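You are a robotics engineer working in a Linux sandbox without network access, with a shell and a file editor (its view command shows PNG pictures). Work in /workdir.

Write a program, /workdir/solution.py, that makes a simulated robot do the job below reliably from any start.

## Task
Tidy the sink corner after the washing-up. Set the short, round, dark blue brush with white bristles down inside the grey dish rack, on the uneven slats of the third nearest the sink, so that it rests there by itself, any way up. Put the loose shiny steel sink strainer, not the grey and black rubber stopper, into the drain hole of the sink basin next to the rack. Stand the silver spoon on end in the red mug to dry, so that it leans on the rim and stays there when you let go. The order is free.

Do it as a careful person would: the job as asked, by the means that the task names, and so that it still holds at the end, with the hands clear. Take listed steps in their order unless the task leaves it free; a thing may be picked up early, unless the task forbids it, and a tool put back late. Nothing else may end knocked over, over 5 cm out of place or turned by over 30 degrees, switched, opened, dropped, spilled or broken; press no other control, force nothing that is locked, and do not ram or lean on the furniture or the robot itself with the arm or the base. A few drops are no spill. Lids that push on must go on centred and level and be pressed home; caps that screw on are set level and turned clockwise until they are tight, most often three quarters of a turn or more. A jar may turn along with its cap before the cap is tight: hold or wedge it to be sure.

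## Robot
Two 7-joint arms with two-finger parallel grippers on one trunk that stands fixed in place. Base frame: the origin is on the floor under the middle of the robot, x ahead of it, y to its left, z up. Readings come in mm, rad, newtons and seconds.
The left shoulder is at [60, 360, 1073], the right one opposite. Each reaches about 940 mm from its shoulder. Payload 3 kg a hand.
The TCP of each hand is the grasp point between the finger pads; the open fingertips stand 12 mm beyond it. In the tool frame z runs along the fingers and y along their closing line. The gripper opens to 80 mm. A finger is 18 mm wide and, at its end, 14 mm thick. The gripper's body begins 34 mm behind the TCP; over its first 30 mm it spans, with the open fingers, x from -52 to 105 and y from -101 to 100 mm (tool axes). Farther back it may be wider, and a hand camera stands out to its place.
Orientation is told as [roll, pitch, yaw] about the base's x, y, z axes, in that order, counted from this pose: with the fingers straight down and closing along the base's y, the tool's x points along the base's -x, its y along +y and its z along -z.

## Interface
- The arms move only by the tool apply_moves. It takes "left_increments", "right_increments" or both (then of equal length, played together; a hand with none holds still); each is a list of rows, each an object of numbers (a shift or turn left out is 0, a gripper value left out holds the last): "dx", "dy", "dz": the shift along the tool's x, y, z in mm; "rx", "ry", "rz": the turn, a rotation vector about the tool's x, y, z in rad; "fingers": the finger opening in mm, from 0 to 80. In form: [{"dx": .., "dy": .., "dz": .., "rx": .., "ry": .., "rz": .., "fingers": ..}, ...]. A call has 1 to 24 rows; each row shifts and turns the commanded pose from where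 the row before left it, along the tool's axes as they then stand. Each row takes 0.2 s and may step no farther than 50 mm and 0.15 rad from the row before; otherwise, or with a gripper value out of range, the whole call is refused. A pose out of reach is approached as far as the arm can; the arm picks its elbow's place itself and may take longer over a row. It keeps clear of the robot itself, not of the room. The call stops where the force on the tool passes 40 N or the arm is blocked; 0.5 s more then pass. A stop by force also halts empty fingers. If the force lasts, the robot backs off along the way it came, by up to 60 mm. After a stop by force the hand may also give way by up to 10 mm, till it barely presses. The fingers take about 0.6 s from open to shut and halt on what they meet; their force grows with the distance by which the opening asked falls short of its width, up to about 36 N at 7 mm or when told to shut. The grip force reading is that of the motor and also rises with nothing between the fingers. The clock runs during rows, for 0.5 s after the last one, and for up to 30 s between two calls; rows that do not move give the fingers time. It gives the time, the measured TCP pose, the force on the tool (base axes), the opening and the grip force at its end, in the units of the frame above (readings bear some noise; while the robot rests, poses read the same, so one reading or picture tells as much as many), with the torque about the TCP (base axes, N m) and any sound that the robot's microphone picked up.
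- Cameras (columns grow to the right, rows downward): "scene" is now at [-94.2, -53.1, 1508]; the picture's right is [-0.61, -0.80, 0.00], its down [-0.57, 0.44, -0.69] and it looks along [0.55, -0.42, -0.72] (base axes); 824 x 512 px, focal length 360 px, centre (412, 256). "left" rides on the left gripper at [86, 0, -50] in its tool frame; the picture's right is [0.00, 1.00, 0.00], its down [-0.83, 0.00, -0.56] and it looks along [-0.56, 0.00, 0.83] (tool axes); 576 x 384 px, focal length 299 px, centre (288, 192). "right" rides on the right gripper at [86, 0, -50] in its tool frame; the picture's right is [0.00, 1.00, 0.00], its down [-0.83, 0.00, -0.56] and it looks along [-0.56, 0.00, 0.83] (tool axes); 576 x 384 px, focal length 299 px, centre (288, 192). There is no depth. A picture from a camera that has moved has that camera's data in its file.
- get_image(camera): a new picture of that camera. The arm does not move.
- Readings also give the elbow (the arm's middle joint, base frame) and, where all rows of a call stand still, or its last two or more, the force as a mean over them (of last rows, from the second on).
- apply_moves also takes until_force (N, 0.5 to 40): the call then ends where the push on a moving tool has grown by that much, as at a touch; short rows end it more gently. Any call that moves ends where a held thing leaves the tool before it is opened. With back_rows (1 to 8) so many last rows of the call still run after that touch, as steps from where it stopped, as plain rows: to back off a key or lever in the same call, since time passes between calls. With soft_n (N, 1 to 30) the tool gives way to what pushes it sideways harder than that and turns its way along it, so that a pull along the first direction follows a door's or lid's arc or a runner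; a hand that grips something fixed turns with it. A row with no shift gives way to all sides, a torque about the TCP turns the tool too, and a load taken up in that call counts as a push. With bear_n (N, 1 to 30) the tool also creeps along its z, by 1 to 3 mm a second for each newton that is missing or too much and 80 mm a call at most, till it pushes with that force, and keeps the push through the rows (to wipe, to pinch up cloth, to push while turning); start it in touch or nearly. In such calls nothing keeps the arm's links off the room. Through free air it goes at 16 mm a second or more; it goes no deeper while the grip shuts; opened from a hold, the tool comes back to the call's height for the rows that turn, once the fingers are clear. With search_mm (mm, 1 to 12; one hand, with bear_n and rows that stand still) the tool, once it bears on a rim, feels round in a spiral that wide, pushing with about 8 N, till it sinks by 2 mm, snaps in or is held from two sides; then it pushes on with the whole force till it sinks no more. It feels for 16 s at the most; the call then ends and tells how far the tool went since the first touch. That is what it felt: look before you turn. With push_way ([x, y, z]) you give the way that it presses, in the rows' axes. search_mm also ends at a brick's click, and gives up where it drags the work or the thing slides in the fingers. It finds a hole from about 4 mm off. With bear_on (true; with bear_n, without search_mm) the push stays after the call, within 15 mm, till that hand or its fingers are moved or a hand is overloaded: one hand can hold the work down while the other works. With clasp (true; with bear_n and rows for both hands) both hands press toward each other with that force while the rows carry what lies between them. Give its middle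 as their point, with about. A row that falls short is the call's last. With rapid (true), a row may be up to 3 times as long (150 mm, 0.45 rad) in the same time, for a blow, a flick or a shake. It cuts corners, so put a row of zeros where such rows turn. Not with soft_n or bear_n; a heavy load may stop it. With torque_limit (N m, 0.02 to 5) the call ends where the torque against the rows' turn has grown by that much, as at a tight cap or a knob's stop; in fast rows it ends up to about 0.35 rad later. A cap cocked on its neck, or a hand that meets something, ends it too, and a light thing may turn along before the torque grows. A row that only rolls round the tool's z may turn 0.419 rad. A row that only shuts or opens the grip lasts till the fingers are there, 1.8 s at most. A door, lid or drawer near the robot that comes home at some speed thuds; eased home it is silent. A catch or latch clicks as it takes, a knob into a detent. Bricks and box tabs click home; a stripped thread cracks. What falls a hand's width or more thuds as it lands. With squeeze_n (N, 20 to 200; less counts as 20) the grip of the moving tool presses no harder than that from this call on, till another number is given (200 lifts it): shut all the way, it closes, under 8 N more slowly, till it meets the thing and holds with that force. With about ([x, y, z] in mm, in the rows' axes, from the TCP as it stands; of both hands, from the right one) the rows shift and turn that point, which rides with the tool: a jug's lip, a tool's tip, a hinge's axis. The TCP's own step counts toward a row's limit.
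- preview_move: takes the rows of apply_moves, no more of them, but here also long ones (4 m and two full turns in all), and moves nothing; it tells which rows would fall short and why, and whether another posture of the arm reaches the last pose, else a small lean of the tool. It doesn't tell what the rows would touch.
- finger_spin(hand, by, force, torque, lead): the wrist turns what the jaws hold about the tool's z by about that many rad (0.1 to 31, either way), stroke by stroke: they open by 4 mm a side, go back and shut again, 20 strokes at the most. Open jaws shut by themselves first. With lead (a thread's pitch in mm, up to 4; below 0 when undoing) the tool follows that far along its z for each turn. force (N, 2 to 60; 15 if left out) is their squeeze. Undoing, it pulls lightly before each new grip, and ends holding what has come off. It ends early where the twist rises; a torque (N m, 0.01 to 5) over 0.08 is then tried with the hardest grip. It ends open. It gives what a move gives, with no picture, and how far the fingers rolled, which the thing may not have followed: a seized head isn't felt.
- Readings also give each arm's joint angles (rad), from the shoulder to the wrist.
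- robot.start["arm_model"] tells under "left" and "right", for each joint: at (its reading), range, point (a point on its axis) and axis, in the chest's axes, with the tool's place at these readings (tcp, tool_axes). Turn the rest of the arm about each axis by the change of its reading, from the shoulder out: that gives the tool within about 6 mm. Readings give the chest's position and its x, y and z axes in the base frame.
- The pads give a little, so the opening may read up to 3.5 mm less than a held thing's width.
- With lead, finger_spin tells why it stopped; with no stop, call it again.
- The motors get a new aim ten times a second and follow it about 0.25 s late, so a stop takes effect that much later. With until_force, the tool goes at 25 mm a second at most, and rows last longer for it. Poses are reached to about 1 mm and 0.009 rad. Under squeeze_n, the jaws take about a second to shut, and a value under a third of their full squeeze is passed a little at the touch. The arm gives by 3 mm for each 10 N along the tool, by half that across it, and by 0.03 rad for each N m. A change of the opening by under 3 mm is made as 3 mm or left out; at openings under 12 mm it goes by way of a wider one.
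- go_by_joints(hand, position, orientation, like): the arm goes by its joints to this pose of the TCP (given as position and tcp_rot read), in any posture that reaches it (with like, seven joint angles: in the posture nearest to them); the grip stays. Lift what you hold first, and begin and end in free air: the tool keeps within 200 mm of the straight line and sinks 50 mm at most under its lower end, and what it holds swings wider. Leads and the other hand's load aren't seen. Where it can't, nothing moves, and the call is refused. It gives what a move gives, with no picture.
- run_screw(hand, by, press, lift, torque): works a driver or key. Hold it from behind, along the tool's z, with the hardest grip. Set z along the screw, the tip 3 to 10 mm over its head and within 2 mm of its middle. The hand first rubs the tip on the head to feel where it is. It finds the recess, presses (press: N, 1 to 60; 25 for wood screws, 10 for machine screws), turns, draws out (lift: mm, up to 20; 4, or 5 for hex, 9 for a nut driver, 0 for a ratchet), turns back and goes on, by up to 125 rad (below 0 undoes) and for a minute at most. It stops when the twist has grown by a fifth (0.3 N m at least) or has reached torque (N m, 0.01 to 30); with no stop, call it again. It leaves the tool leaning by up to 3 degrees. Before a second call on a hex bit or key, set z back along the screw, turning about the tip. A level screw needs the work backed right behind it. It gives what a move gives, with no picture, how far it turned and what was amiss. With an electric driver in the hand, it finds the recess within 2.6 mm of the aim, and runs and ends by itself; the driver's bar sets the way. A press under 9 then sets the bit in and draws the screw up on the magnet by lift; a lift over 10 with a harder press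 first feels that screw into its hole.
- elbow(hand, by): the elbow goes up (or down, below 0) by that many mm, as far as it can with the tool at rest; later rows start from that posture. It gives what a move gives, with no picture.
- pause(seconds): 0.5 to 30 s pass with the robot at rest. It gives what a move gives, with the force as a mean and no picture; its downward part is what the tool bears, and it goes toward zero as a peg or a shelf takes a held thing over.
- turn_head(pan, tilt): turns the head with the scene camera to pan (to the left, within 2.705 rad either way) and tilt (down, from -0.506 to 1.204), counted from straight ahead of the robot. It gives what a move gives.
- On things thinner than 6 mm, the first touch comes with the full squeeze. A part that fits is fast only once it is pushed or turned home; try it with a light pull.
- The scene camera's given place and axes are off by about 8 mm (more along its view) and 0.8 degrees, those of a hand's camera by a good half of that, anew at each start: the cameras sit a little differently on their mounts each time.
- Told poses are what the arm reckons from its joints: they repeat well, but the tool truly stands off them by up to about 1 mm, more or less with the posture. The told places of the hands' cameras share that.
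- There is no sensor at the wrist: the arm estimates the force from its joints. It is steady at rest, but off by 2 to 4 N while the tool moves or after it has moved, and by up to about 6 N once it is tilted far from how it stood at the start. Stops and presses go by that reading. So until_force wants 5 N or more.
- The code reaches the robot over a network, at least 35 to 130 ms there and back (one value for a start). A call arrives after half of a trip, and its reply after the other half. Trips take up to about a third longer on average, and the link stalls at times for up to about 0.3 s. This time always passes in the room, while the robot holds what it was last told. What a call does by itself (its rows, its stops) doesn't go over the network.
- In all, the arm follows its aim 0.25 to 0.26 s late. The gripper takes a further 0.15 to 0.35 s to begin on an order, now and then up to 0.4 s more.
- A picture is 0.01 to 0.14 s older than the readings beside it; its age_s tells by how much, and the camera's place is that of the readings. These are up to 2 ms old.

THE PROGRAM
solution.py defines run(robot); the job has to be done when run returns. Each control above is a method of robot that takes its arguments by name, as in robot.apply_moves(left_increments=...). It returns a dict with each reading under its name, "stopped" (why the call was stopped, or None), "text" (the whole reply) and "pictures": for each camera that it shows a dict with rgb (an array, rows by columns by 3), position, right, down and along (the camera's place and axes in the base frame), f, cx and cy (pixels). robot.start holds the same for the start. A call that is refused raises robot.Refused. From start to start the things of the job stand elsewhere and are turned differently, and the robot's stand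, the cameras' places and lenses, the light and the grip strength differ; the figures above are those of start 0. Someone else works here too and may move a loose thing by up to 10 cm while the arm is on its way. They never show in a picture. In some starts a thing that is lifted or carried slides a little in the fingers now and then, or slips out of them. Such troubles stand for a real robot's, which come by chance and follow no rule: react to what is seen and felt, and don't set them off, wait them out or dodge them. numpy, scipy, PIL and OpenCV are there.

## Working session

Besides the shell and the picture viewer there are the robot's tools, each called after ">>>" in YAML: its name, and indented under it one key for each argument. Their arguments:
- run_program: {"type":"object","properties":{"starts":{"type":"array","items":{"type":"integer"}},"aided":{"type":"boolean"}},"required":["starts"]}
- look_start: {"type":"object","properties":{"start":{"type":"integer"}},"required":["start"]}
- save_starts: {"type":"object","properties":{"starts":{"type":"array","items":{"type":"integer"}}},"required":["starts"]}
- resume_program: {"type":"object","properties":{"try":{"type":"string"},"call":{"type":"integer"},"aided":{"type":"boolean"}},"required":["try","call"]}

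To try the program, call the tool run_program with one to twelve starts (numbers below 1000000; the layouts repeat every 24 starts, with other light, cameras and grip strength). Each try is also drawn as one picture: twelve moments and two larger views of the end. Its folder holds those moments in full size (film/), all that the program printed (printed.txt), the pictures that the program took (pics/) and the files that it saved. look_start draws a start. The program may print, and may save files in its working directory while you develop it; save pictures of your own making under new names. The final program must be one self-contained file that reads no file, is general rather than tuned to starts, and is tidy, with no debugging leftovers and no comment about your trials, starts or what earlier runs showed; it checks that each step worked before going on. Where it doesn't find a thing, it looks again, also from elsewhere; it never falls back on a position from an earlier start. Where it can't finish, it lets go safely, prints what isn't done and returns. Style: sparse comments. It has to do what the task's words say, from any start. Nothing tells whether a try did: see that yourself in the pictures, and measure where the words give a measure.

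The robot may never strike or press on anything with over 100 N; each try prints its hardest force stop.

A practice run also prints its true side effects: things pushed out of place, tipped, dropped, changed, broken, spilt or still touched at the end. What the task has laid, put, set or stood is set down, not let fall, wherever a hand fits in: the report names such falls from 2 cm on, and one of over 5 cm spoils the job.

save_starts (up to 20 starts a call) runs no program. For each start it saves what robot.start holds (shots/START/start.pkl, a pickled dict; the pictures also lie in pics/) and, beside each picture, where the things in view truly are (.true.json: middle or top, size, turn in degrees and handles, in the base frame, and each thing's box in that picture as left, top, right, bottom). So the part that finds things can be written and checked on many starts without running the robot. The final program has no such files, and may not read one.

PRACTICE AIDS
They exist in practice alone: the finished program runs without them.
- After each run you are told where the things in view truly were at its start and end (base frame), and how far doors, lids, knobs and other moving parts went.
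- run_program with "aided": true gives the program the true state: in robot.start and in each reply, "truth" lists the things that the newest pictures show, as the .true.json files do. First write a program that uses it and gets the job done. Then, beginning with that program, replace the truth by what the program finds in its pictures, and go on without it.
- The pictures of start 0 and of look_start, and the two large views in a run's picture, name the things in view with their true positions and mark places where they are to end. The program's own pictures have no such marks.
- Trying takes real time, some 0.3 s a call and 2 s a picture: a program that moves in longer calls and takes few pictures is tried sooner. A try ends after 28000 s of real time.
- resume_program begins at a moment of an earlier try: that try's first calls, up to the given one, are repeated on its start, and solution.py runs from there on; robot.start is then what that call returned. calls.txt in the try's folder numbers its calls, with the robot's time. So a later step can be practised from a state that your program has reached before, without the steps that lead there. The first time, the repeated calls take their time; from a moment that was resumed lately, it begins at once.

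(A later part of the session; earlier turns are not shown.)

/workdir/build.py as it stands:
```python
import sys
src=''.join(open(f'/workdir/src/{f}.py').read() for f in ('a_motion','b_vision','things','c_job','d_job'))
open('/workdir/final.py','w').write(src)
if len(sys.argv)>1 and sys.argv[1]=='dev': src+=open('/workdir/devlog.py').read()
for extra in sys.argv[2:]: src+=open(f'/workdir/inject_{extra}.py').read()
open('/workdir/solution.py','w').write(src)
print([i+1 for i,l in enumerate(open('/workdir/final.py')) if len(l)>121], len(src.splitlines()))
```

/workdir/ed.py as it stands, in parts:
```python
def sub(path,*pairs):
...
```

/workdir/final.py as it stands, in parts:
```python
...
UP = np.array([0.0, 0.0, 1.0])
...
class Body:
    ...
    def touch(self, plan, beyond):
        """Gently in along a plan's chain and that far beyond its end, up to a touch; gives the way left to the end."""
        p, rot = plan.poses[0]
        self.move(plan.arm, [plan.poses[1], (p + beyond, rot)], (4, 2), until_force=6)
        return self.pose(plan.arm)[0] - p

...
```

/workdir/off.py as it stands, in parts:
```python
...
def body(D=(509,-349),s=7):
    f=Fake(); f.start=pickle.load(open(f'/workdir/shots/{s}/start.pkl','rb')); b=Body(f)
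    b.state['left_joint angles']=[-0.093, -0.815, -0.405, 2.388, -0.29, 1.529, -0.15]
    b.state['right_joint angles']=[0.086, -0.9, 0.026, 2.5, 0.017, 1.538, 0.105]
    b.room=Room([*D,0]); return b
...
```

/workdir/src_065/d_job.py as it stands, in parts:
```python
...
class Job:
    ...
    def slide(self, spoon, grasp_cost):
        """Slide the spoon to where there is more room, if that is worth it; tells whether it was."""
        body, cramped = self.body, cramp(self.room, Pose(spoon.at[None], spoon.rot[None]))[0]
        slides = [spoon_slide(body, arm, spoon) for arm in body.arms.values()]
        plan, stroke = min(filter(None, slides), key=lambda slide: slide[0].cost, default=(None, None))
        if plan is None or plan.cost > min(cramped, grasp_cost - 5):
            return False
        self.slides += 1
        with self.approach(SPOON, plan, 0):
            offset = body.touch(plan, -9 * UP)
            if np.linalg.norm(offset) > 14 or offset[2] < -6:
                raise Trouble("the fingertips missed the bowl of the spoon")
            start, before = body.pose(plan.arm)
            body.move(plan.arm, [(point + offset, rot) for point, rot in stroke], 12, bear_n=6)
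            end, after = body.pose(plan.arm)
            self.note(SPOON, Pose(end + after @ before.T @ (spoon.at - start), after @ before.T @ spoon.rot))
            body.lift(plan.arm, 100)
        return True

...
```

>>> run_program:
  starts: [1073,1074]
  aided: true

```text
start 1073: the program ran to its end; ended at 371 s after 243 calls; force stops 0; side effects: none; picture: runs/066_start1073/film.png
truly, at the start (base frame, mm): palm brush middle [867.0, -301.0, 958.0], turned -6.0 degrees; dish rack top [719.0, 14.0, 941.0], turned -90.0 degrees; basket strainer middle [871.0, -395.0, 951.0], turned -89.0 degrees; basket drain hole top [609.0, -349.0, 728.0], turned -90.0 degrees; spoon middle [452.0, 177.0, 919.0], turned -110.0 degrees; pull-down spray head middle [686.0, -369.0, 1147.0], slid to -0.0 (shut 0.0, open 75.0); spray button middle [690.0, -385.0, 1134.0], slid to -0.0 (shut 0.0, open 2.0); tap spout middle [791.0, -471.0, 1252.0], turned to -45.1 degrees (shut -45.0, open 48.0); mug middle [397.0, -17.0, 957.0], turned 93.0 degrees; dish rack middle [739.0, 115.0, 979.0], turned -90.0 degrees; tap lever middle [799.0, -621.0, 990.0], turned to -0.0 degrees (shut 0.0, open 42.0); tap heat knob middle [852.0, -616.0, 991.0], turned to -0.0 degrees (shut 0.0, open 90.0); ribbed drip mat middle [831.0, -552.0, 923.0], turned -90.0 degrees
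truly, at the end (base frame, mm): palm brush middle [702.0, 12.0, 971.0], turned 1.0 degrees; basket strainer middle [608.0, -349.0, 735.0], turned -49.0 degrees; basket drain hole top [609.0, -349.0, 728.0], turned -90.0 degrees; spoon middle [410.0, -59.0, 993.0], turned 120.0 degrees; tea towel middle [531.0, 425.0, 913.0], its own corners [[405.0, 515.0, 911.0], [403.0, 509.0, 913.0], [413.0, 510.0, 914.0], [414.0, 513.0, 916.0]], 26% lying open
truly, parts that move: pull-down spray head slides from 0 (shut) to 75 (open) mm: -0 at the start, -0 to -0 on the way, -0 at the end; spray button slides from 0 (shut) to 2 (open) mm: -0 at the start, -0 to -0 on the way, -0 at the end; tap spout turns from -45 (shut) to 48 (open) degrees: -45.1 at the start, -45.1 to -45.1 on the way, -45.1 at the end; tap lever turns from 0 (shut) to 42 (open) degrees: -0 at the start, -0 to -0 on the way, -0 at the end; tap heat knob turns from 0 (shut) to 90 (open) degrees: -0 at the start, -0 to -0 on the way, -0 at the end; brush soap button slides from 0 (shut) to 6 (open) mm: -0 at the start, -0 to -0 on the way, -0 at the end; left sink cupboard door turns from 0 (shut) to 108 (open) degrees: 0 at the start, 0 to 0 on the way, 0 at the end; pan cupboard door turns from 0 (shut) to 108 (open) degrees: 0 at the start, 0 to 0 on the way, 0 at the end
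spoon: the spoon is not where it was
Done.

start 1074: the program ran to its end; ended at 297 s after 192 calls; force stops 0; side effects: none; picture: runs/066_start1074/film.png
truly, at the start (base frame, mm): palm brush middle [917.0, -352.0, 958.0], turned -6.0 degrees; dish rack top [769.0, -36.0, 941.0], turned -90.0 degrees; basket strainer middle [921.0, -445.0, 951.0], turned -89.0 degrees; basket drain hole top [659.0, -399.0, 728.0], turned -90.0 degrees; spoon middle [481.0, 79.0, 919.0], turned 60.0 degrees; red mug top [446.0, -117.0, 917.0], turned 35.0 degrees; mug middle [461.0, -107.0, 957.0], turned 35.0 degrees; pull-down spray head middle [736.0, -419.0, 1147.0], slid to -0.0 (shut 0.0, open 75.0); dish rack middle [789.0, 64.0, 979.0], turned -90.0 degrees
truly, at the end (base frame, mm): palm brush middle [752.0, -36.0, 971.0], turned 2.0 degrees; dish rack top [769.0, -36.0, 941.0], turned -90.0 degrees; basket strainer middle [657.0, -399.0, 735.0], turned -114.0 degrees; basket drain hole top [659.0, -399.0, 728.0], turned -90.0 degrees; spoon middle [453.0, -143.0, 993.0], turned 104.0 degrees
truly, parts that move: pull-down spray head slides from 0 (shut) to 75 (open) mm: -0 at the start, -0 to -0 on the way, -0 at the end; tap spout turns from -45 (shut) to 48 (open) degrees: -45.1 at the start, -45.1 to -45.1 on the way, -45.1 at the end; brush soap button slides from 0 (shut) to 6 (open) mm: -0 at the start, -0 to -0 on the way, -0 at the end; tap lever turns from 0 (shut) to 42 (open) degrees: -0 at the start, -0 to -0 on the way, -0 at the end; tap heat knob turns from 0 (shut) to 90 (open) degrees: -0 at the start, -0 to -0 on the way, -0 at the end; left sink cupboard door turns from 0 (shut) to 108 (open) degrees: 0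 at the start, 0 to 0 on the way, 0 at the end; pan cupboard door turns from 0 (shut) to 108 (open) degrees: 0 at the start, 0 to 0 on the way, 0 at the end
Done.
```

```bash
cd /workdir && python build.py && python - <<'E'
for run in ('065_start1073','065_start1070'):
    L=[l.split() for l in open(f'/workdir/runs/{run}/calls.txt')]
    t0=0;out=[]
    for n,t,_,c in (l[:4] for l in L):
        t=float(t)
        out.append(f"{n}:{t-t0:.1f}" if c=='apply_moves' else {'go_by_joints':'j','get_image':'P','turn_head':'h'}[c]); t0=t
    print(' '.join(out));print()
E
cat probe.py | head -20
```

```text
[] 1821
1:5.5 P h P h P j j P j P j j P j j j P j j P j j j j j j j P j j P j j P j P j P j j P 43:3.7 j P 46:1.5 P 48:4.2 49:2.1 50:0.9 51:2.1 j j j 55:2.1 56:3.4 57:3.0 58:1.4 59:2.3 j P j j P j j P j j P 71:4.0 j j j j P 77:1.5 P 79:2.9 80:1.4 81:0.9 82:1.8 P j j j j j j P 91:2.0 P 93:3.2 94:2.5 95:1.4 96:2.7 97:1.8 j j j P j j j P 106:5.7 j j j j j j j P 115:1.4 P 117:2.9 118:1.6 119:0.9 120:1.8 P j j j j j P 128:2.0 P 130:3.2 131:2.5 132:1.3 133:2.8 134:1.7 j j j P j j P j j j j j j j j P j P j j P j P j j j j h P j j P j j P j j P 173:2.4 j j P 177:1.6 P 179:5.4 180:1.6 181:2.1 j j P j P j j j P j j P j P j P j j h P 202:7.5 j j P 206:1.7 P 208:4.5 209:0.7 210:2.0 211:0.9 212:1.2 P j j j j P P 220:1.9 P P 223:4.5 224:3.1 P 226:1.8 227:2.6 228:1.3 229:1.8 j j P j j P j j j

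1:6.1 P h P h P j j P j P j j P j j j j P j j P j j j P j P j j P j P j P j j P 39:3.4 j P 42:2.3 P 44:3.7 45:2.1 46:1.0 47:2.0 j j j 51:2.1 52:3.4 53:3.1 54:1.6 55:2.2 j P j P j j j P j j P 67:5.0 j j j j j P 74:1.5 P 76:3.1 77:1.6 78:1.0 79:1.8 P j j j j j j P 88:2.0 P 90:3.2 91:1.4 92:1.4 93:2.6 94:2.0 j j j P j j j P 103:5.8 j j j P 108:1.5 P 110:2.9 111:1.6 112:1.0 113:1.8 P j j j P 119:2.0 P 121:3.3 122:2.5 123:1.4 124:2.8 125:2.0 j j j j P j j P j j j j j P j j P j j P j j P j P j j P j P j j j h P 161:9.2 j j P 165:1.7 P 167:4.5 168:0.8 169:2.0 170:1.0 171:1.2 P j j j j P P 179:1.9 P P 182:3.7 183:3.2 P 185:2.0 186:2.6 187:1.4 188:2.0 j j P j j j P j j

import pickle
def run(robot):
    s=robot.start
    print('\n'.join(l for l in s['text'].splitlines() if not l.startswith(('left','chest'))))
    pickle.dump({k:v for k,v in s.items() if k!='pictures'},open('probe.pkl','wb'))
    robot.get_image(camera='right')
```

```bash
cd /workdir && cat > solution.py <<'E'
def run(robot):
    s=robot.start
    print('\n'.join(l for l in s['text'].splitlines() if not l.startswith(('chest','right_joint','left_joint'))))
E
```

```text
(no output)
```

>>> resume_program:
  try: "065_start1073"
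  call: 179

```text
start 1073: the program ran to its end; ended at 290 s after 0 calls; force stops 1, the hardest at 40 N; side effects: none; picture: runs/067_start1073/film.png
truly, at the start (base frame, mm): palm brush middle [867.0, -301.0, 958.0], turned -6.0 degrees; dish rack top [719.0, 14.0, 941.0], turned -90.0 degrees; basket strainer middle [871.0, -395.0, 951.0], turned -89.0 degrees; basket drain hole top [609.0, -349.0, 728.0], turned -90.0 degrees; spoon middle [452.0, 177.0, 919.0], turned -110.0 degrees; pull-down spray head middle [686.0, -369.0, 1147.0], slid to -0.0 (shut 0.0, open 75.0); spray button middle [690.0, -385.0, 1134.0], slid to -0.0 (shut 0.0, open 2.0); tap spout middle [791.0, -471.0, 1252.0], turned to -45.1 degrees (shut -45.0, open 48.0); mug middle [397.0, -17.0, 957.0], turned 93.0 degrees; dish rack middle [739.0, 115.0, 979.0], turned -90.0 degrees; tap lever middle [799.0, -621.0, 990.0], turned to -0.0 degrees (shut 0.0, open 42.0); tap heat knob middle [852.0, -616.0, 991.0], turned to -0.0 degrees (shut 0.0, open 90.0); ribbed drip mat middle [831.0, -552.0, 923.0], turned -90.0 degrees
truly, at the end (base frame, mm): palm brush middle [722.0, 14.0, 970.0], turned 3.0 degrees; dish rack top [719.0, 14.0, 941.0], turned -90.0 degrees; basket strainer middle [609.0, -351.0, 735.0], turned 15.0 degrees; basket drain hole top [609.0, -349.0, 728.0], turned -90.0 degrees; spoon middle [375.0, 172.0, 919.0], turned -118.0 degrees; mug middle [397.0, -17.0, 957.0], turned 93.0 degrees; dish rack middle [739.0, 115.0, 979.0], turned -90.0 degrees; brush soap button middle [720.0, 62.0, 970.0], slid to -0.0 (shut 0.0, open 6.0); tea towel middle [531.0, 425.0, 913.0], its own corners [[405.0, 515.0, 911.0], [403.0, 509.0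, 913.0], [413.0, 510.0, 914.0], [414.0, 513.0, 916.0]], 26% lying open; pan cupboard door middle [352.0, 221.0, 510.0], turned to 0.0 degrees (shut 0.0, open 108.0)
truly, parts that move: pull-down spray head slides from 0 (shut) to 75 (open) mm: -0 at the start, -0 to -0 on the way, -0 at the end; spray button slides from 0 (shut) to 2 (open) mm: -0 at the start, -0 to -0 on the way, -0 at the end; tap spout turns from -45 (shut) to 48 (open) degrees: -45.1 at the start, -45.1 to -45.1 on the way, -45.1 at the end; tap lever turns from 0 (shut) to 42 (open) degrees: -0 at the start, -0 to -0 on the way, -0 at the end; tap heat knob turns from 0 (shut) to 90 (open) degrees: -0 at the start, -0 to -0 on the way, -0 at the end; brush soap button slides from 0 (shut) to 6 (open) mm: -0 at the start, -0 to -0 on the way, -0 at the end; left sink cupboard door turns from 0 (shut) to 108 (open) degrees: 0 at the start, 0 to 0 on the way, 0 at the end; pan cupboard door turns from 0 (shut) to 108 (open) degrees: 0 at the start, 0 to 0 on the way, 0 at the end
t: 290.1
left_position: [430.3, 118.5, 923.0]
left_tcp_rot: [-0.002, 0.014, -1.149]
left_wrist_force: [-1.0, 2.7, -0.2]
left_torque: [-0.34, -0.19, -0.29]
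left_gripper_width: 9.8
left_gripper_force: 0.3
left_elbow: [118.1, 329.9, 1392.9]
right_position: [285.2, -608.3, 1207.5]
right_tcp_rot: [0.004, 0.003, -0.127]
right_wrist_force: [-0.5, 0.1, 2.1]
right_torque: [0.01, 0.02, -0.01]
right_gripper_width: 80.0
right_gripper_force: 0.1
right_elbow: [-11.9, -235.1, 1365.9]
left joints allow a turn about the tool's z of: [3.142, -2.618]
head pan, tilt: [-0.082, 0.86]
stops so far: 1, the hardest at 40 N
stopped in row 23 (left hand): the force on the tool passed its limit at 40 N (the readings are from after the stop); the commanded pose is now the measured one
```

```bash
cd /workdir && python build.py && grep -h -B1 "bear_n" runs/06[234]*/dev.txt runs/05*/dev.txt 2>/dev/null | grep until_force | sed 's/.*6} //' | cut -c1-70 | head -70
```

```text
[] 1821
[0.7 0.3 7.9] [-0.6, -1.2, 0.5] stopped in row 21 (right hand)
[-0.5 -0.2  7.6] [-1.2, -1.3, 1.7] stopped in row 21 (left hand):
[-0.1  0.  18.5] [1.9, -2.5, 1.4] stopped in row 16 (right hand)
[ 0.4  0.4 17.6] [-0.6, -1.5, 0.9] stopped in row 16 (right hand)
[ 0.3 -0.1 18.3] [-0.9, 0.0, 1.2] stopped in row 16 (left hand):
[-0.3  0.7 10.4] [1.4, -0.9, 0.4] stopped in row 20 (right hand)
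[0.5 0.6 8.2] [-0.2, 0.2, 1.2] stopped in row 20 (right hand)
[0.2 0.2 8.6] [-0.8, -1.7, 0.9] stopped in row 21 (right hand)
[0.1 0.1 8.9] [-1.4, -2.2, 2.0] stopped in row 21 (right hand)
[-0.1 -0.9 10.4] [-0.8, -2.1, 0.7] stopped in row 21 (left hand):
[-0.2  0.1 10.6] [0.6, -1.8, 2.2] stopped in row 20 (left hand):
[0.5 0.1 7.6] [0.4, 0.8, 2.6] stopped in row 20 (left hand):
[ 0.4 -0.1  7. ] [1.3, 1.9, 0.5] stopped in row 22 (right hand)
[-0.5  0.2 12.2] [-0.1, -1.5, 0.5] stopped in row 19 (left hand):
[-0.1  1.2 10.2] [-1.1, -1.3, 2.1] stopped in row 20 (right hand)
[ 0.3  0.1 11.1] [-0.8, 0.9, 0.7] stopped in row 19 (left hand):
[ 0.4 -0.6 10.4] [0.5, 0.3, 2.6] stopped in row 21 (left hand):
[ 0.7 -0.6  9.4] [-0.2, -0.3, 1.2] stopped in row 19 (left hand):
[-0.1 -0.1  9.5] [-0.3, 0.1, 1.6] stopped in row 20 (left hand):
[-0.4 -0.9 17.8] [-1.2, -0.1, 2.5] stopped in row 15 (left hand):
[ 0.  -0.2 18.4] [0.5, -0.9, 1.7] stopped in row 15 (right hand)
[-0.7 -0.1 18. ] [1.4, -1.0, 1.7] stopped in row 17 (right hand)
[ 1.1 -0.3 11.1] [-0.5, -0.3, 2.7] stopped in row 19 (left hand):
[ 0.6 -0.4  9.2] [0.9, 1.9, 1.7] stopped in row 22 (right hand)
[ 0.5 -0.1  6.3] [-2.8, -0.4, -0.5] stopped in row 22 (right hand)
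[-0.2 -0.4  8.2] [-0.5, -0.2, 1.9] stopped in row 21 (left hand):
[-0.   0.1  8.4] [1.3, -0.8, 1.3] stopped in row 21 (right hand)
[ 1.9 -0.1  7.3] [-1.7, 1.2, -0.4] stopped in row 21 (left hand):
[ 0.6 -1.   9.1] [0.6, -0.3, 1.1] stopped in row 21 (left hand):
```

```bash
cd /workdir && cat > /tmp/e3.py <<'E'
from ed import sub
sub('src/d_job.py',
("""            offset = body.touch(plan, -9 * UP)
            if np.linalg.norm(offset) > 14 or offset[2] < -6:""","""            offset = body.touch(plan, -6.5 * UP)
            if np.linalg.norm(offset) > 14 or (offset[2] < -5 and not body.state["stopped"]):"""))
E
PYTHONPATH=/workdir python /tmp/e3.py; python build.py
```

```text
[] 1821
```

>>> run_program:
  starts: [1080,1081,1082,1083,1084,1085,1086,1087,1088,1089,1090,1091]

```text
start 1080: the program ran to its end; ended at 315 s after 203 calls; force stops 0; side effects: none; picture: runs/068_start1080/film.png
truly, at the start (base frame, mm): palm brush middle [817.0, -501.0, 958.0], turned -6.0 degrees; dish rack top [669.0, -186.0, 941.0], turned -90.0 degrees; basket strainer middle [821.0, -595.0, 951.0], turned -89.0 degrees; basket drain hole top [559.0, -549.0, 728.0], turned -90.0 degrees; spoon middle [381.0, -22.0, 919.0], turned -10.0 degrees; mug middle [392.0, -168.0, 957.0], turned 80.0 degrees; pull-down spray head middle [636.0, -569.0, 1147.0], slid to -0.0 (shut 0.0, open 75.0); tea towel middle [481.0, 225.0, 913.0], its own corners [[355.0, 315.0, 911.0], [353.0, 309.0, 913.0], [363.0, 310.0, 914.0], [364.0, 313.0, 916.0]], 26% lying open; dish rack middle [689.0, -85.0, 979.0], turned -90.0 degrees
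truly, at the end (base frame, mm): palm brush middle [649.0, -186.0, 971.0], turned 1.0 degrees; dish rack top [669.0, -186.0, 941.0], turned -90.0 degrees; basket strainer middle [559.0, -549.0, 735.0], turned -95.0 degrees; basket drain hole top [559.0, -549.0, 728.0], turned -90.0 degrees; spoon middle [396.0, -160.0, 993.0], turned -110.0 degrees; red mug top [389.0, -186.0, 917.0], turned 80.0 degrees; pull-down spray head middle [636.0, -569.0, 1147.0], slid to -0.0 (shut 0.0, open 75.0)
truly, parts that move: pull-down spray head slides from 0 (shut) to 75 (open) mm: -0 at the start, -0 to -0 on the way, -0 at the end; brush soap button slides from 0 (shut) to 6 (open) mm: -0 at the start, -0 to -0 on the way, -0 at the end; tap spout turns from -45 (shut) to 48 (open) degrees: -45.1 at the start, -45.1 to -45.1 on the way, -45.1 at the end; tap lever turns from 0 (shut) to 42 (open) degrees: -0 at the start, -0 to -0 on the way, -0 at the end; tap heat knob turns from 0 (shut) to 90 (open) degrees: -0 at the start, -0 to -0 on the way, -0 at the end; left sink cupboard door turns from 0 (shut) to 108 (open) degrees: 0 at the start, 0 to 0 on the way, 0 at the end; pan cupboard door turns from 0 (shut) to 108 (open) degrees: 0 at the start, 0 to 0 on the way, 0 at the end
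Done.

start 1081: the program ran to its end; ended at 325 s after 200 calls; force stops 0; side effects: none; picture: runs/068_start1081/film.png
truly, at the start (base frame, mm): palm brush middle [767.0, -452.0, 958.0], turned -6.0 degrees; dish rack top [619.0, -136.0, 941.0], turned -90.0 degrees; basket strainer middle [771.0, -545.0, 951.0], turned -89.0 degrees; basket drain hole top [508.0, -499.0, 728.0], turned -90.0 degrees; spoon middle [293.0, 5.0, 919.0], turned 10.0 degrees; pull-down spray head middle [586.0, -519.0, 1147.0], slid to -0.0 (shut 0.0, open 75.0); dish rack middle [639.0, -36.0, 979.0], turned -90.0 degrees; tap spout middle [691.0, -621.0, 1252.0], turned to -45.1 degrees (shut -45.0, open 48.0); mug middle [340.0, -142.0, 957.0], turned 114.0 degrees; rack cutlery cup middle [812.0, -158.0, 969.0], turned -90.0 degrees; tap lever middle [699.0, -771.0, 990.0], turned to -0.0 degrees (shut 0.0, open 42.0); tea towel middle [431.0, 275.0, 913.0], its own corners [[305.0, 365.0, 911.0], [303.0, 359.0, 913.0], [313.0, 360.0, 914.0], [314.0, 363.0, 916.0]], 26% lying open
truly, at the end (base frame, mm): palm brush middle [595.0, -139.0, 971.0], turned 2.0 degrees; dish rack top [619.0, -136.0, 941.0], turned -90.0 degrees; basket strainer middle [508.0, -500.0, 735.0], turned 139.0 degrees; basket drain hole top [508.0, -499.0, 728.0], turned -90.0 degrees; spoon middle [339.0, -133.0, 992.0], turned -73.0 degrees; pull-down spray head middle [586.0, -519.0, 1147.0], slid to -0.0 (shut 0.0, open 75.0); tap spout middle [691.0, -621.0, 1252.0], turned to -45.1 degrees (shut -45.0, open 48.0)
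truly, parts that move: pull-down spray head slides from 0 (shut) to 75 (open) mm: -0 at the start, -0 to -0 on the way, -0 at the end; tap spout turns from -45 (shut) to 48 (open) degrees: -45.1 at the start, -45.1 to -45.1 on the way, -45.1 at the end; tap lever turns from 0 (shut) to 42 (open) degrees: -0 at the start, -0 to -0 on the way, -0 at the end; brush soap button slides from 0 (shut) to 6 (open) mm: -0 at the start, -0 to -0 on the way, -0 at the end; tap heat knob turns from 0 (shut) to 90 (open) degrees: -0 at the start, -0 to -0 on the way, -0 at the end; spray button slides from 0 (shut) to 2 (open) mm: -0 at the start, -0 to -0 on the way, -0 at the end; left sink cupboard door turns from 0 (shut) to 108 (open) degrees: 0 at the start, 0 to 0 on the way, 0 at the end; pan cupboard door turns from 0 (shut) to 108 (open) degrees: 0 at the start, 0 to 0 on the way, 0 at the end
Done.

start 1082: the program ran to its end; ended at 458 s after 284 calls; force stops 0; side effects: none; picture: runs/068_start1082/film.png
truly, at the start (base frame, mm): palm brush middle [817.0, -152.0, 958.0], turned -6.0 degrees; dish rack top [669.0, 164.0, 941.0], turned -90.0 degrees; basket strainer middle [821.0, -245.0, 951.0], turned -89.0 degrees; basket drain hole top [559.0, -199.0, 728.0], turned -90.0 degrees; spoon middle [369.0, 368.0, 919.0], turned -160.0 degrees; pull-down spray head middle [636.0, -219.0, 1147.0], slid to -0.0 (shut 0.0, open 75.0); spray button middle [640.0, -235.0, 1134.0], slid to -0.0 (shut 0.0, open 2.0); tap spout middle [741.0, -321.0, 1252.0], turned to -45.1 degrees (shut -45.0, open 48.0); dish rack middle [689.0, 264.0, 979.0], turned -90.0 degrees; mug middle [350.0, 107.0, 957.0], turned 72.0 degrees; brush soap button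 middle [822.0, -104.0, 957.0], slid to -0.0 (shut 0.0, open 6.0); rack cutlery cup middle [862.0, 142.0, 969.0], turned -90.0 degrees; tap lever middle [749.0, -471.0, 990.0], turned to -0.0 degrees (shut 0.0, open 42.0); disposer stopper middle [792.0, -26.0, 930.0], turned -90.0 degrees; tea towel middle [481.0, 575.0, 913.0], its own corners [[355.0, 665.0, 911.0], [353.0, 659.0, 913.0], [363.0, 660.0, 914.0], [364.0, 663.0, 916.0]], 26% lying open; ribbed drip mat middle [781.0, -402.0, 923.0], turned -90.0 degrees
truly, at the end (base frame, mm): palm brush middle [674.0, 170.0, 971.0], turned 15.0 degrees; dish rack top [669.0, 164.0, 941.0], turned -90.0 degrees; basket strainer middle [559.0, -199.0, 735.0], turned 157.0 degrees; basket drain hole top [559.0, -199.0, 728.0], turned -90.0 degrees; spoon middle [337.0, 64.0, 992.0], turned 76.0 degrees; tea towel middle [481.0, 575.0, 913.0], its own corners [[355.0, 665.0, 911.0], [353.0, 659.0, 913.0], [363.0, 660.0, 914.0], [364.0, 663.0, 916.0]], 26% lying open
truly, parts that move: pull-down spray head slides from 0 (shut) to 75 (open) mm: -0 at the start, -0 to -0 on the way, -0 at the end; spray button slides from 0 (shut) to 2 (open) mm: -0 at the start, -0 to -0 on the way, -0 at the end; tap spout turns from -45 (shut) to 48 (open) degrees: -45.1 at the start, -45.1 to -45.1 on the way, -45.1 at the end; brush soap button slides from 0 (shut) to 6 (open) mm: -0 at the start, -0 to -0 on the way, -0 at the end; tap lever turns from 0 (shut) to 42 (open) degrees: -0 at the start, -0 to -0 on the way, -0 at the end; tap heat knob turns from 0 (shut) to 90 (open) degrees: -0 at the start, -0 to -0 on the way, -0 at the end; left sink cupboard door turns from 0 (shut) to 108 (open) degrees: 0 at the start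, 0 to 0 on the way, 0 at the end; pan cupboard door turns from 0 (shut) to 108 (open) degrees: 0 at the start, 0 to 0 on the way, 0 at the end
spoon: the spoon is not where it was
Done.

start 1083: the program ran to its end; ended at 332 s after 203 calls; force stops 0; side effects: none; picture: runs/068_start1083/film.png
truly, at the start (base frame, mm): palm brush middle [767.0, -551.0, 958.0], turned -6.0 degrees; dish rack top [619.0, -236.0, 941.0], turned -90.0 degrees; basket strainer middle [771.0, -645.0, 951.0], turned -89.0 degrees; basket drain hole top [509.0, -599.0, 728.0], turned -90.0 degrees; spoon middle [337.0, -28.0, 919.0], turned -174.0 degrees; pull-down spray head middle [586.0, -619.0, 1147.0], slid to -0.0 (shut 0.0, open 75.0); mug middle [249.0, -244.0, 957.0], turned 84.0 degrees; tea towel middle [431.0, 175.0, 913.0], its own corners [[305.0, 265.0, 911.0], [303.0, 259.0, 913.0], [313.0, 260.0, 914.0], [314.0, 263.0, 916.0]], 26% lying open; dish rack middle [639.0, -135.0, 979.0], turned -90.0 degrees; tap spout middle [691.0, -721.0, 1252.0], turned to -45.1 degrees (shut -45.0, open 48.0)
truly, at the end (base frame, mm): palm brush middle [600.0, -237.0, 970.0], turned 0.0 degrees; dish rack top [619.0, -236.0, 941.0], turned -90.0 degrees; basket strainer middle [508.0, -600.0, 735.0], turned -113.0 degrees; basket drain hole top [509.0, -599.0, 728.0], turned -90.0 degrees; spoon middle [268.0, -281.0, 1003.0], turned 140.0 degrees; pull-down spray head middle [586.0, -619.0, 1147.0], slid to -0.0 (shut 0.0, open 75.0); mug middle [249.0, -244.0, 957.0], turned 84.0 degrees; tap spout middle [691.0, -721.0, 1252.0], turned to -45.1 degrees (shut -45.0, open 48.0)
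truly, parts that move: pull-down spray head slides from 0 (shut) to 75 (open) mm: -0 at the start, -0 to -0 on the way, -0 at the end; tap spout turns from -45 (shut) to 48 (open) degrees: -45.1 at the start, -45.1 to -45.1 on the way, -45.1 at the end; brush soap button slides from 0 (shut) to 6 (open) mm: -0 at the start, -0 to -0 on the way, -0 at the end; tap lever turns from 0 (shut) to 42 (open) degrees: -0 at the start, -0 to -0 on the way, -0 at the end; tap heat knob turns from 0 (shut) to 90 (open) degrees: -0 at the start, -0 to -0 on the way, -0 at the end; left sink cupboard door turns from 0 (shut) to 108 (open) degrees: 0 at the start, 0 to 0 on the way, 0 at the end; pan cupboard door turns from 0 (shut) to 108 (open) degrees: 0 at the start, 0 to 0 on the way, 0 at the end
Done.

start 1084: the program ran to its end; ended at 317 s after 201 calls; force stops 0; side effects: none; picture: runs/068_start1084/film.png
truly, at the start (base frame, mm): palm brush middle [917.0, -251.0, 958.0], turned -6.0 degrees; dish rack top [769.0, 64.0, 941.0], turned -90.0 degrees; basket strainer middle [921.0, -345.0, 951.0], turned -89.0 degrees; basket drain hole top [659.0, -299.0, 728.0], turned -90.0 degrees; spoon middle [484.0, 241.0, 919.0], turned 117.0 degrees; pull-down spray head middle [736.0, -319.0, 1147.0], slid to -0.0 (shut 0.0, open 75.0); dish rack middle [789.0, 165.0, 979.0], turned -90.0 degrees; tap spout middle [841.0, -421.0, 1252.0], turned to -45.1 degrees (shut -45.0, open 48.0); tea towel middle [581.0, 475.0, 913.0], its own corners [[455.0, 565.0, 911.0], [453.0, 559.0, 913.0], [463.0, 560.0, 914.0], [464.0, 563.0, 916.0]], 26% lying open; mug middle [413.0, 7.0, 957.0], turned -68.0 degrees
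truly, at the end (base frame, mm): palm brush middle [768.0, 60.0, 970.0], turned 11.0 degrees; dish rack top [769.0, 64.0, 941.0], turned -90.0 degrees; basket strainer middle [658.0, -300.0, 735.0], turned -107.0 degrees; basket drain hole top [659.0, -299.0, 728.0], turned -90.0 degrees; spoon middle [415.0, -1.0, 993.0], turned 111.0 degrees; tea towel middle [581.0, 475.0, 913.0], its own corners [[455.0, 565.0, 911.0], [453.0, 559.0, 913.0], [463.0, 560.0, 914.0], [464.0, 563.0, 916.0]], 26% lying open
truly, parts that move: pull-down spray head slides from 0 (shut) to 75 (open) mm: -0 at the start, -0 to -0 on the way, -0 at the end; tap spout turns from -45 (shut) to 48 (open) degrees: -45.1 at the start, -45.1 to -45.1 on the way, -45.1 at the end; brush soap button slides from 0 (shut) to 6 (open) mm: -0 at the start, -0 to -0 on the way, -0 at the end; tap lever turns from 0 (shut) to 42 (open) degrees: -0 at the start, -0 to -0 on the way, -0 at the end; tap heat knob turns from 0 (shut) to 90 (open) degrees: -0 at the start, -0 to -0 on the way, -0 at the end; left sink cupboard door turns from 0 (shut) to 108 (open) degrees: 0 at the start, 0 to 0 on the way, 0 at the end; pan cupboard door turns from 0 (shut) to 108 (open) degrees: 0 at the start, 0 to 0 on the way, 0 at the end
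Done.

start 1085: the program ran to its end; ended at 533 s after 319 calls; force stops 0; side effects: none; picture: runs/068_start1085/film.png
truly, at the start (base frame, mm): palm brush middle [867.0, -301.0, 958.0], turned -6.0 degrees; dish rack top [719.0, 14.0, 941.0], turned -90.0 degrees; basket strainer middle [871.0, -395.0, 951.0], turned -89.0 degrees; basket drain hole top [609.0, -349.0, 728.0], turned -90.0 degrees; spoon middle [400.0, 268.0, 919.0], turned -168.0 degrees; pull-down spray head middle [686.0, -369.0, 1147.0], slid to -0.0 (shut 0.0, open 75.0); mug middle [386.0, 45.0, 957.0], turned 66.0 degrees; dish rack middle [739.0, 115.0, 979.0], turned -90.0 degrees; brush soap button middle [872.0, -254.0, 957.0], slid to -0.0 (shut 0.0, open 6.0); tea towel middle [531.0, 425.0, 913.0], its own corners [[405.0, 515.0, 911.0], [403.0, 509.0, 913.0], [413.0, 510.0, 914.0], [414.0, 513.0, 916.0]], 26% lying open; disposer stopper middle [842.0, -176.0, 930.0], turned -90.0 degrees; tap lever middle [799.0, -621.0, 990.0], turned to -0.0 degrees (shut 0.0, open 42.0); ribbed drip mat middle [831.0, -552.0, 923.0], turned -90.0 degrees
truly, at the end (base frame, mm): palm brush middle [710.0, 13.0, 971.0], turned 3.0 degrees; dish rack top [719.0, 14.0, 941.0], turned -90.0 degrees; basket strainer middle [609.0, -349.0, 735.0], turned 0.0 degrees; basket drain hole top [609.0, -349.0, 728.0], turned -90.0 degrees; spoon middle [408.0, 34.0, 1003.0], turned -176.0 degrees; tea towel middle [531.0, 425.0, 913.0], its own corners [[405.0, 515.0, 911.0], [403.0, 509.0, 913.0], [413.0, 510.0, 914.0], [414.0, 513.0, 916.0]], 26% lying open
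truly, parts that move: pull-down spray head slides from 0 (shut) to 75 (open) mm: -0 at the start, -0 to -0 on the way, -0 at the end; brush soap button slides from 0 (shut) to 6 (open) mm: -0 at the start, -0 to -0 on the way, -0 at the end; tap lever turns from 0 (shut) to 42 (open) degrees: -0 at the start, -0 to -0 on the way, -0 at the end; tap spout turns from -45 (shut) to 48 (open) degrees: -45.1 at the start, -45.1 to -45.1 on the way, -45.1 at the end; tap heat knob turns from 0 (shut) to 90 (open) degrees: -0 at the start, -0 to -0 on the way, -0 at the end; left sink cupboard door turns from 0 (shut) to 108 (open) degrees: 0 at the start, 0 to 0 on the way, 0 at the end; pan cupboard door turns from 0 (shut) to 108 (open) degrees: 0 at the start, 0 to 0 on the way, 0 at the end
spoon: the spoon is not where it was
spoon: stopped (left hand): the held thing left the tool; the commanded pose is now the measured one
spoon: the spoon has slipped out of the fingers
spoon: stopped (left hand): the held thing left the tool; the commanded pose is now the measured one
spoon: the spoon has slipped out of the fingers
Done.

start 1086: the program ran to its end; ended at 351 s after 215 calls; force stops 0; side effects: none; picture: runs/068_start1086/film.png
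truly, at the start (base frame, mm): palm brush middle [767.0, -451.0, 958.0], turned -6.0 degrees; dish rack top [619.0, -136.0, 941.0], turned -90.0 degrees; basket strainer middle [771.0, -545.0, 951.0], turned -89.0 degrees; basket drain hole top [509.0, -499.0, 728.0], turned -90.0 degrees; spoon middle [273.0, 51.0, 919.0], turned -103.0 degrees; dish rack middle [639.0, -35.0, 979.0], turned -90.0 degrees; mug middle [339.0, -123.0, 957.0], turned -23.0 degrees; rack cutlery cup middle [812.0, -158.0, 969.0], turned -90.0 degrees; tea towel middle [431.0, 275.0, 913.0], its own corners [[305.0, 365.0, 911.0], [303.0, 359.0, 913.0], [313.0, 360.0, 914.0], [314.0, 363.0, 916.0]], 26% lying open; disposer stopper middle [742.0, -326.0, 930.0], turned -90.0 degrees
truly, at the end (base frame, mm): palm brush middle [601.0, -136.0, 970.0], turned 8.0 degrees; dish rack top [619.0, -136.0, 941.0], turned -90.0 degrees; basket strainer middle [510.0, -498.0, 735.0], turned 158.0 degrees; basket drain hole top [509.0, -499.0, 728.0], turned -90.0 degrees; spoon middle [341.0, -135.0, 992.0], turned 134.0 degrees; pull-down spray head middle [586.0, -519.0, 1147.0], slid to -0.0 (shut 0.0, open 75.0); tap spout middle [691.0, -621.0, 1252.0], turned to -45.1 degrees (shut -45.0, open 48.0)
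truly, parts that move: pull-down spray head slides from 0 (shut) to 75 (open) mm: -0 at the start, -0 to -0 on the way, -0 at the end; tap spout turns from -45 (shut) to 48 (open) degrees: -45.1 at the start, -45.1 to -45.1 on the way, -45.1 at the end; brush soap button slides from 0 (shut) to 6 (open) mm: -0 at the start, -0 to -0 on the way, -0 at the end; tap lever turns from 0 (shut) to 42 (open) degrees: -0 at the start, -0 to -0 on the way, -0 at the end; tap heat knob turns from 0 (shut) to 90 (open) degrees: -0 at the start, -0 to -0 on the way, -0 at the end; left sink cupboard door turns from 0 (shut) to 108 (open) degrees: 0 at the start, 0 to 0 on the way, 0 at the end; pan cupboard door turns from 0 (shut) to 108 (open) degrees: 0 at the start, 0 to 0 on the way, 0 at the end
strainer: the strainer has slipped out of the fingers
Done.

start 1087: the program ran to its end; ended at 397 s after 245 calls; force stops 0; side effects: none; picture: runs/068_start1087/film.png
truly, at the start (base frame, mm): palm brush middle [767.0, -301.0, 958.0], turned -6.0 degrees; dish rack top [619.0, 14.0, 941.0], turned -90.0 degrees; basket strainer middle [771.0, -395.0, 951.0], turned -89.0 degrees; basket drain hole top [509.0, -349.0, 728.0], turned -90.0 degrees; spoon middle [286.0, 234.0, 919.0], turned -23.0 degrees; pull-down spray head middle [586.0, -369.0, 1147.0], slid to -0.0 (shut 0.0, open 75.0); dish rack middle [639.0, 115.0, 979.0], turned -90.0 degrees; mug middle [310.0, 39.0, 957.0], turned -53.0 degrees; rack cutlery cup middle [812.0, -8.0, 969.0], turned -90.0 degrees; brush soap button middle [772.0, -254.0, 957.0], slid to -0.0 (shut 0.0, open 6.0)
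truly, at the end (base frame, mm): palm brush middle [573.0, 11.0, 971.0], turned -179.0 degrees; basket strainer middle [510.0, -349.0, 735.0], turned -67.0 degrees; basket drain hole top [509.0, -349.0, 728.0], turned -90.0 degrees; spoon middle [330.0, 59.0, 997.0], turned -165.0 degrees; tea towel middle [431.0, 425.0, 913.0], its own corners [[305.0, 515.0, 911.0], [303.0, 509.0, 913.0], [313.0, 510.0, 914.0], [314.0, 513.0, 916.0]], 26% lying open; pull-down spray head middle [586.0, -369.0, 1147.0], slid to -0.0 (shut 0.0, open 75.0); tap spout middle [691.0, -471.0, 1252.0], turned to -45.1 degrees (shut -45.0, open 48.0)
truly, parts that move: pull-down spray head slides from 0 (shut) to 75 (open) mm: -0 at the start, -0 to -0 on the way, -0 at the end; brush soap button slides from 0 (shut) to 6 (open) mm: -0 at the start, -0 to -0 on the way, -0 at the end; tap spout turns from -45 (shut) to 48 (open) degrees: -45.1 at the start, -45.1 to -45.1 on the way, -45.1 at the end; tap lever turns from 0 (shut) to 42 (open) degrees: -0 at the start, -0 to -0 on the way, -0 at the end; tap heat knob turns from 0 (shut) to 90 (open) degrees: -0 at the start, -0 to -0 on the way, -0 at the end; left sink cupboard door turns from 0 (shut) to 108 (open) degrees: 0 at the start, 0 to 0 on the way, 0 at the end; pan cupboard door turns from 0 (shut) to 108 (open) degrees: 0 at the start, 0 to 0 on the way, 0 at the end
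spoon: the spoon is not where it was
Done.

start 1088: the program ran to its end; ended at 330 s after 207 calls; force stops 0; side effects: none; picture: runs/068_start1088/film.png
truly, at the start (base frame, mm): palm brush middle [767.0, -501.0, 958.0], turned -6.0 degrees; dish rack top [619.0, -186.0, 941.0], turned -90.0 degrees; basket strainer middle [771.0, -595.0, 951.0], turned -89.0 degrees; basket drain hole top [509.0, -549.0, 728.0], turned -90.0 degrees; spoon middle [328.0, -80.0, 919.0], turned 21.0 degrees; pull-down spray head middle [586.0, -569.0, 1147.0], slid to -0.0 (shut 0.0, open 75.0); dish rack middle [639.0, -85.0, 979.0], turned -90.0 degrees; mug middle [310.0, -247.0, 957.0], turned 102.0 degrees; tap spout middle [691.0, -671.0, 1252.0], turned to -45.1 degrees (shut -45.0, open 48.0); tea towel middle [431.0, 225.0, 913.0], its own corners [[305.0, 315.0, 911.0], [303.0, 309.0, 913.0], [313.0, 310.0, 914.0], [314.0, 313.0, 916.0]], 26% lying open; rack cutlery cup middle [812.0, -208.0, 969.0], turned -90.0 degrees
truly, at the end (base frame, mm): palm brush middle [602.0, -187.0, 970.0], turned 1.0 degrees; dish rack top [619.0, -186.0, 941.0], turned -90.0 degrees; basket strainer middle [508.0, -549.0, 735.0], turned -152.0 degrees; basket drain hole top [509.0, -549.0, 728.0], turned -90.0 degrees; spoon middle [298.0, -242.0, 993.0], turned -56.0 degrees; pull-down spray head middle [586.0, -569.0, 1147.0], slid to -0.0 (shut 0.0, open 75.0); tap spout middle [691.0, -671.0, 1252.0], turned to -45.1 degrees (shut -45.0, open 48.0); mug middle [310.0, -247.0, 957.0], turned 102.0 degrees
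truly, parts that move: pull-down spray head slides from 0 (shut) to 75 (open) mm: -0 at the start, -0 to -0 on the way, -0 at the end; tap spout turns from -45 (shut) to 48 (open) degrees: -45.1 at the start, -45.1 to -45.1 on the way, -45.1 at the end; brush soap button slides from 0 (shut) to 6 (open) mm: -0 at the start, -0 to -0 on the way, -0 at the end; tap lever turns from 0 (shut) to 42 (open) degrees: -0 at the start, -0 to -0 on the way, -0 at the end; tap heat knob turns from 0 (shut) to 90 (open) degrees: -0 at the start, -0 to -0 on the way, -0 at the end; left sink cupboard door turns from 0 (shut) to 108 (open) degrees: 0 at the start, 0 to 0 on the way, 0 at the end; pan cupboard door turns from 0 (shut) to 108 (open) degrees: 0 at the start, 0 to 0 on the way, 0 at the end
Done.

start 1089: the program ran to its end; ended at 452 s after 288 calls; force stops 0; side effects: none; picture: runs/068_start1089/film.png
truly, at the start (base frame, mm): palm brush middle [817.0, -351.0, 958.0], turned -6.0 degrees; dish rack top [669.0, -36.0, 941.0], turned -90.0 degrees; basket strainer middle [821.0, -445.0, 951.0], turned -89.0 degrees; basket drain hole top [559.0, -399.0, 728.0], turned -90.0 degrees; spoon middle [340.0, 171.0, 919.0], turned -6.0 degrees; red mug top [334.0, -38.0, 917.0], turned -144.0 degrees; pull-down spray head middle [636.0, -419.0, 1147.0], slid to -0.0 (shut 0.0, open 75.0); mug middle [320.0, -49.0, 957.0], turned -144.0 degrees; tap spout middle [741.0, -521.0, 1252.0], turned to -45.1 degrees (shut -45.0, open 48.0); dish rack middle [689.0, 65.0, 979.0], turned -90.0 degrees; brush soap button middle [822.0, -304.0, 957.0], slid to -0.0 (shut 0.0, open 6.0); tea towel middle [481.0, 375.0, 913.0], its own corners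 [[355.0, 465.0, 911.0], [353.0, 459.0, 913.0], [363.0, 460.0, 914.0], [364.0, 463.0, 916.0]], 26% lying open
truly, at the end (base frame, mm): palm brush middle [656.0, -37.0, 971.0], turned 1.0 degrees; dish rack top [669.0, -36.0, 941.0], turned -90.0 degrees; basket strainer middle [560.0, -400.0, 735.0], turned 54.0 degrees; basket drain hole top [559.0, -399.0, 728.0], turned -90.0 degrees; spoon middle [358.0, -27.0, 993.0], turned -156.0 degrees; red mug top [334.0, -38.0, 917.0], turned -144.0 degrees; pull-down spray head middle [636.0, -419.0, 1147.0], slid to -0.0 (shut 0.0, open 75.0); tea towel middle [481.0, 375.0, 913.0], its own corners [[355.0, 465.0, 911.0], [353.0, 459.0, 913.0], [363.0, 460.0, 914.0], [364.0, 463.0, 916.0]], 26% lying open
truly, parts that move: pull-down spray head slides from 0 (shut) to 75 (open) mm: -0 at the start, -0 to -0 on the way, -0 at the end; tap spout turns from -45 (shut) to 48 (open) degrees: -45.1 at the start, -45.1 to -45.1 on the way, -45.1 at the end; brush soap button slides from 0 (shut) to 6 (open) mm: -0 at the start, -0 to -0 on the way, -0 at the end; tap lever turns from 0 (shut) to 42 (open) degrees: -0 at the start, -0 to -0 on the way, -0 at the end; tap heat knob turns from 0 (shut) to 90 (open) degrees: -0 at the start, -0 to -0 on the way, -0 at the end; left sink cupboard door turns from 0 (shut) to 108 (open) degrees: 0 at the start, 0 to 0 on the way, 0 at the end; pan cupboard door turns from 0 (shut) to 108 (open) degrees: 0 at the start, 0 to 0 on the way, 0 at the end
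Done.

start 1090: the program ran to its end; ended at 348 s after 209 calls; force stops 0; side effects: none; picture: runs/068_start1090/film.png
truly, at the start (base frame, mm): palm brush middle [767.0, -502.0, 958.0], turned -6.0 degrees; dish rack top [619.0, -186.0, 941.0], turned -90.0 degrees; basket strainer middle [771.0, -595.0, 951.0], turned -89.0 degrees; basket drain hole top [508.0, -549.0, 728.0], turned -90.0 degrees; spoon middle [298.0, -34.0, 919.0], turned 161.0 degrees; red mug top [336.0, -241.0, 917.0], turned 65.0 degrees; pull-down spray head middle [586.0, -569.0, 1147.0], slid to -0.0 (shut 0.0, open 75.0); dish rack middle [639.0, -86.0, 979.0], turned -90.0 degrees; mug middle [344.0, -225.0, 957.0], turned 65.0 degrees; tap spout middle [691.0, -671.0, 1252.0], turned to -45.1 degrees (shut -45.0, open 48.0); tea towel middle [431.0, 225.0, 913.0], its own corners [[305.0, 315.0, 911.0], [303.0, 309.0, 913.0], [313.0, 310.0, 914.0], [314.0, 313.0, 916.0]], 26% lying open; rack cutlery cup middle [812.0, -208.0, 969.0], turned -90.0 degrees
truly, at the end (base frame, mm): palm brush middle [606.0, -187.0, 971.0], turned -2.0 degrees; dish rack top [619.0, -186.0, 941.0], turned -90.0 degrees; basket strainer middle [509.0, -550.0, 735.0], turned -80.0 degrees; basket drain hole top [508.0, -549.0, 728.0], turned -90.0 degrees; spoon middle [325.0, -216.0, 992.0], turned -68.0 degrees; red mug top [336.0, -241.0, 917.0], turned 65.0 degrees; pull-down spray head middle [586.0, -569.0, 1147.0], slid to -0.0 (shut 0.0, open 75.0); tap spout middle [691.0, -671.0, 1252.0], turned to -45.1 degrees (shut -45.0, open 48.0); mug middle [344.0, -225.0, 957.0], turned 65.0 degrees
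truly, parts that move: pull-down spray head slides from 0 (shut) to 75 (open) mm: -0 at the start, -0 to -0 on the way, -0 at the end; tap spout turns from -45 (shut) to 48 (open) degrees: -45.1 at the start, -45.1 to -45.1 on the way, -45.1 at the end; brush soap button slides from 0 (shut) to 6 (open) mm: -0 at the start, -0 to -0 on the way, -0 at the end; tap lever turns from 0 (shut) to 42 (open) degrees: -0 at the start, -0 to -0 on the way, -0 at the end; tap heat knob turns from 0 (shut) to 90 (open) degrees: -0 at the start, -0 to -0 on the way, -0 at the end; spray button slides from 0 (shut) to 2 (open) mm: -0 at the start, -0 to -0 on the way, -0 at the end; left sink cupboard door turns from 0 (shut) to 108 (open) degrees: 0 at the start, 0 to 0 on the way, 0 at the end; pan cupboard door turns from 0 (shut) to 108 (open) degrees: 0 at the start, 0 to 0 on the way, 0 at the end
Done.

start 1091: the program ran to its end; ended at 355 s after 213 calls; force stops 0; side effects: none; picture: runs/068_start1091/film.png
truly, at the start (base frame, mm): palm brush middle [767.0, -401.0, 958.0], turned -6.0 degrees; dish rack top [619.0, -86.0, 941.0], turned -90.0 degrees; basket strainer middle [771.0, -495.0, 951.0], turned -89.0 degrees; basket drain hole top [509.0, -449.0, 728.0], turned -90.0 degrees; spoon middle [292.0, 139.0, 919.0], turned 154.0 degrees; pull-down spray head middle [586.0, -469.0, 1147.0], slid to -0.0 (shut 0.0, open 75.0); dish rack middle [639.0, 15.0, 979.0], turned -90.0 degrees; mug middle [269.0, -151.0, 957.0], turned 126.0 degrees; rack cutlery cup middle [812.0, -108.0, 969.0], turned -90.0 degrees; tea towel middle [431.0, 325.0, 913.0], its own corners [[305.0, 415.0, 911.0], [303.0, 409.0, 913.0], [313.0, 410.0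, 914.0], [314.0, 413.0, 916.0]], 26% lying open; disposer stopper middle [742.0, -276.0, 930.0], turned -90.0 degrees
truly, at the end (base frame, mm): palm brush middle [596.0, -88.0, 970.0], turned 1.0 degrees; basket strainer middle [509.0, -448.0, 735.0], turned -135.0 degrees; basket drain hole top [509.0, -449.0, 728.0], turned -90.0 degrees; spoon middle [300.0, -184.0, 993.0], turned 138.0 degrees; pull-down spray head middle [586.0, -469.0, 1147.0], slid to -0.0 (shut 0.0, open 75.0); tap spout middle [691.0, -571.0, 1252.0], turned to -45.1 degrees (shut -45.0, open 48.0); tea towel middle [431.0, 325.0, 913.0], its own corners [[305.0, 415.0, 911.0], [303.0, 409.0, 913.0], [313.0, 410.0, 914.0], [314.0, 413.0, 916.0]], 26% lying open
truly, parts that move: pull-down spray head slides from 0 (shut) to 75 (open) mm: -0 at the start, -0 to -0 on the way, -0 at the end; tap spout turns from -45 (shut) to 48 (open) degrees: -45.1 at the start, -45.1 to -45.1 on the way, -45.1 at the end; brush soap button slides from 0 (shut) to 6 (open) mm: -0 at the start, -0 to -0 on the way, -0 at the end; tap lever turns from 0 (shut) to 42 (open) degrees: -0 at the start, -0 to -0 on the way, -0 at the end; tap heat knob turns from 0 (shut) to 90 (open) degrees: -0 at the start, -0 to -0 on the way, -0 at the end; left sink cupboard door turns from 0 (shut) to 108 (open) degrees: 0 at the start, 0 to 0 on the way, 0 at the end; pan cupboard door turns from 0 (shut) to 108 (open) degrees: 0 at the start, 0 to 0 on the way, 0 at the end
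Done.
```

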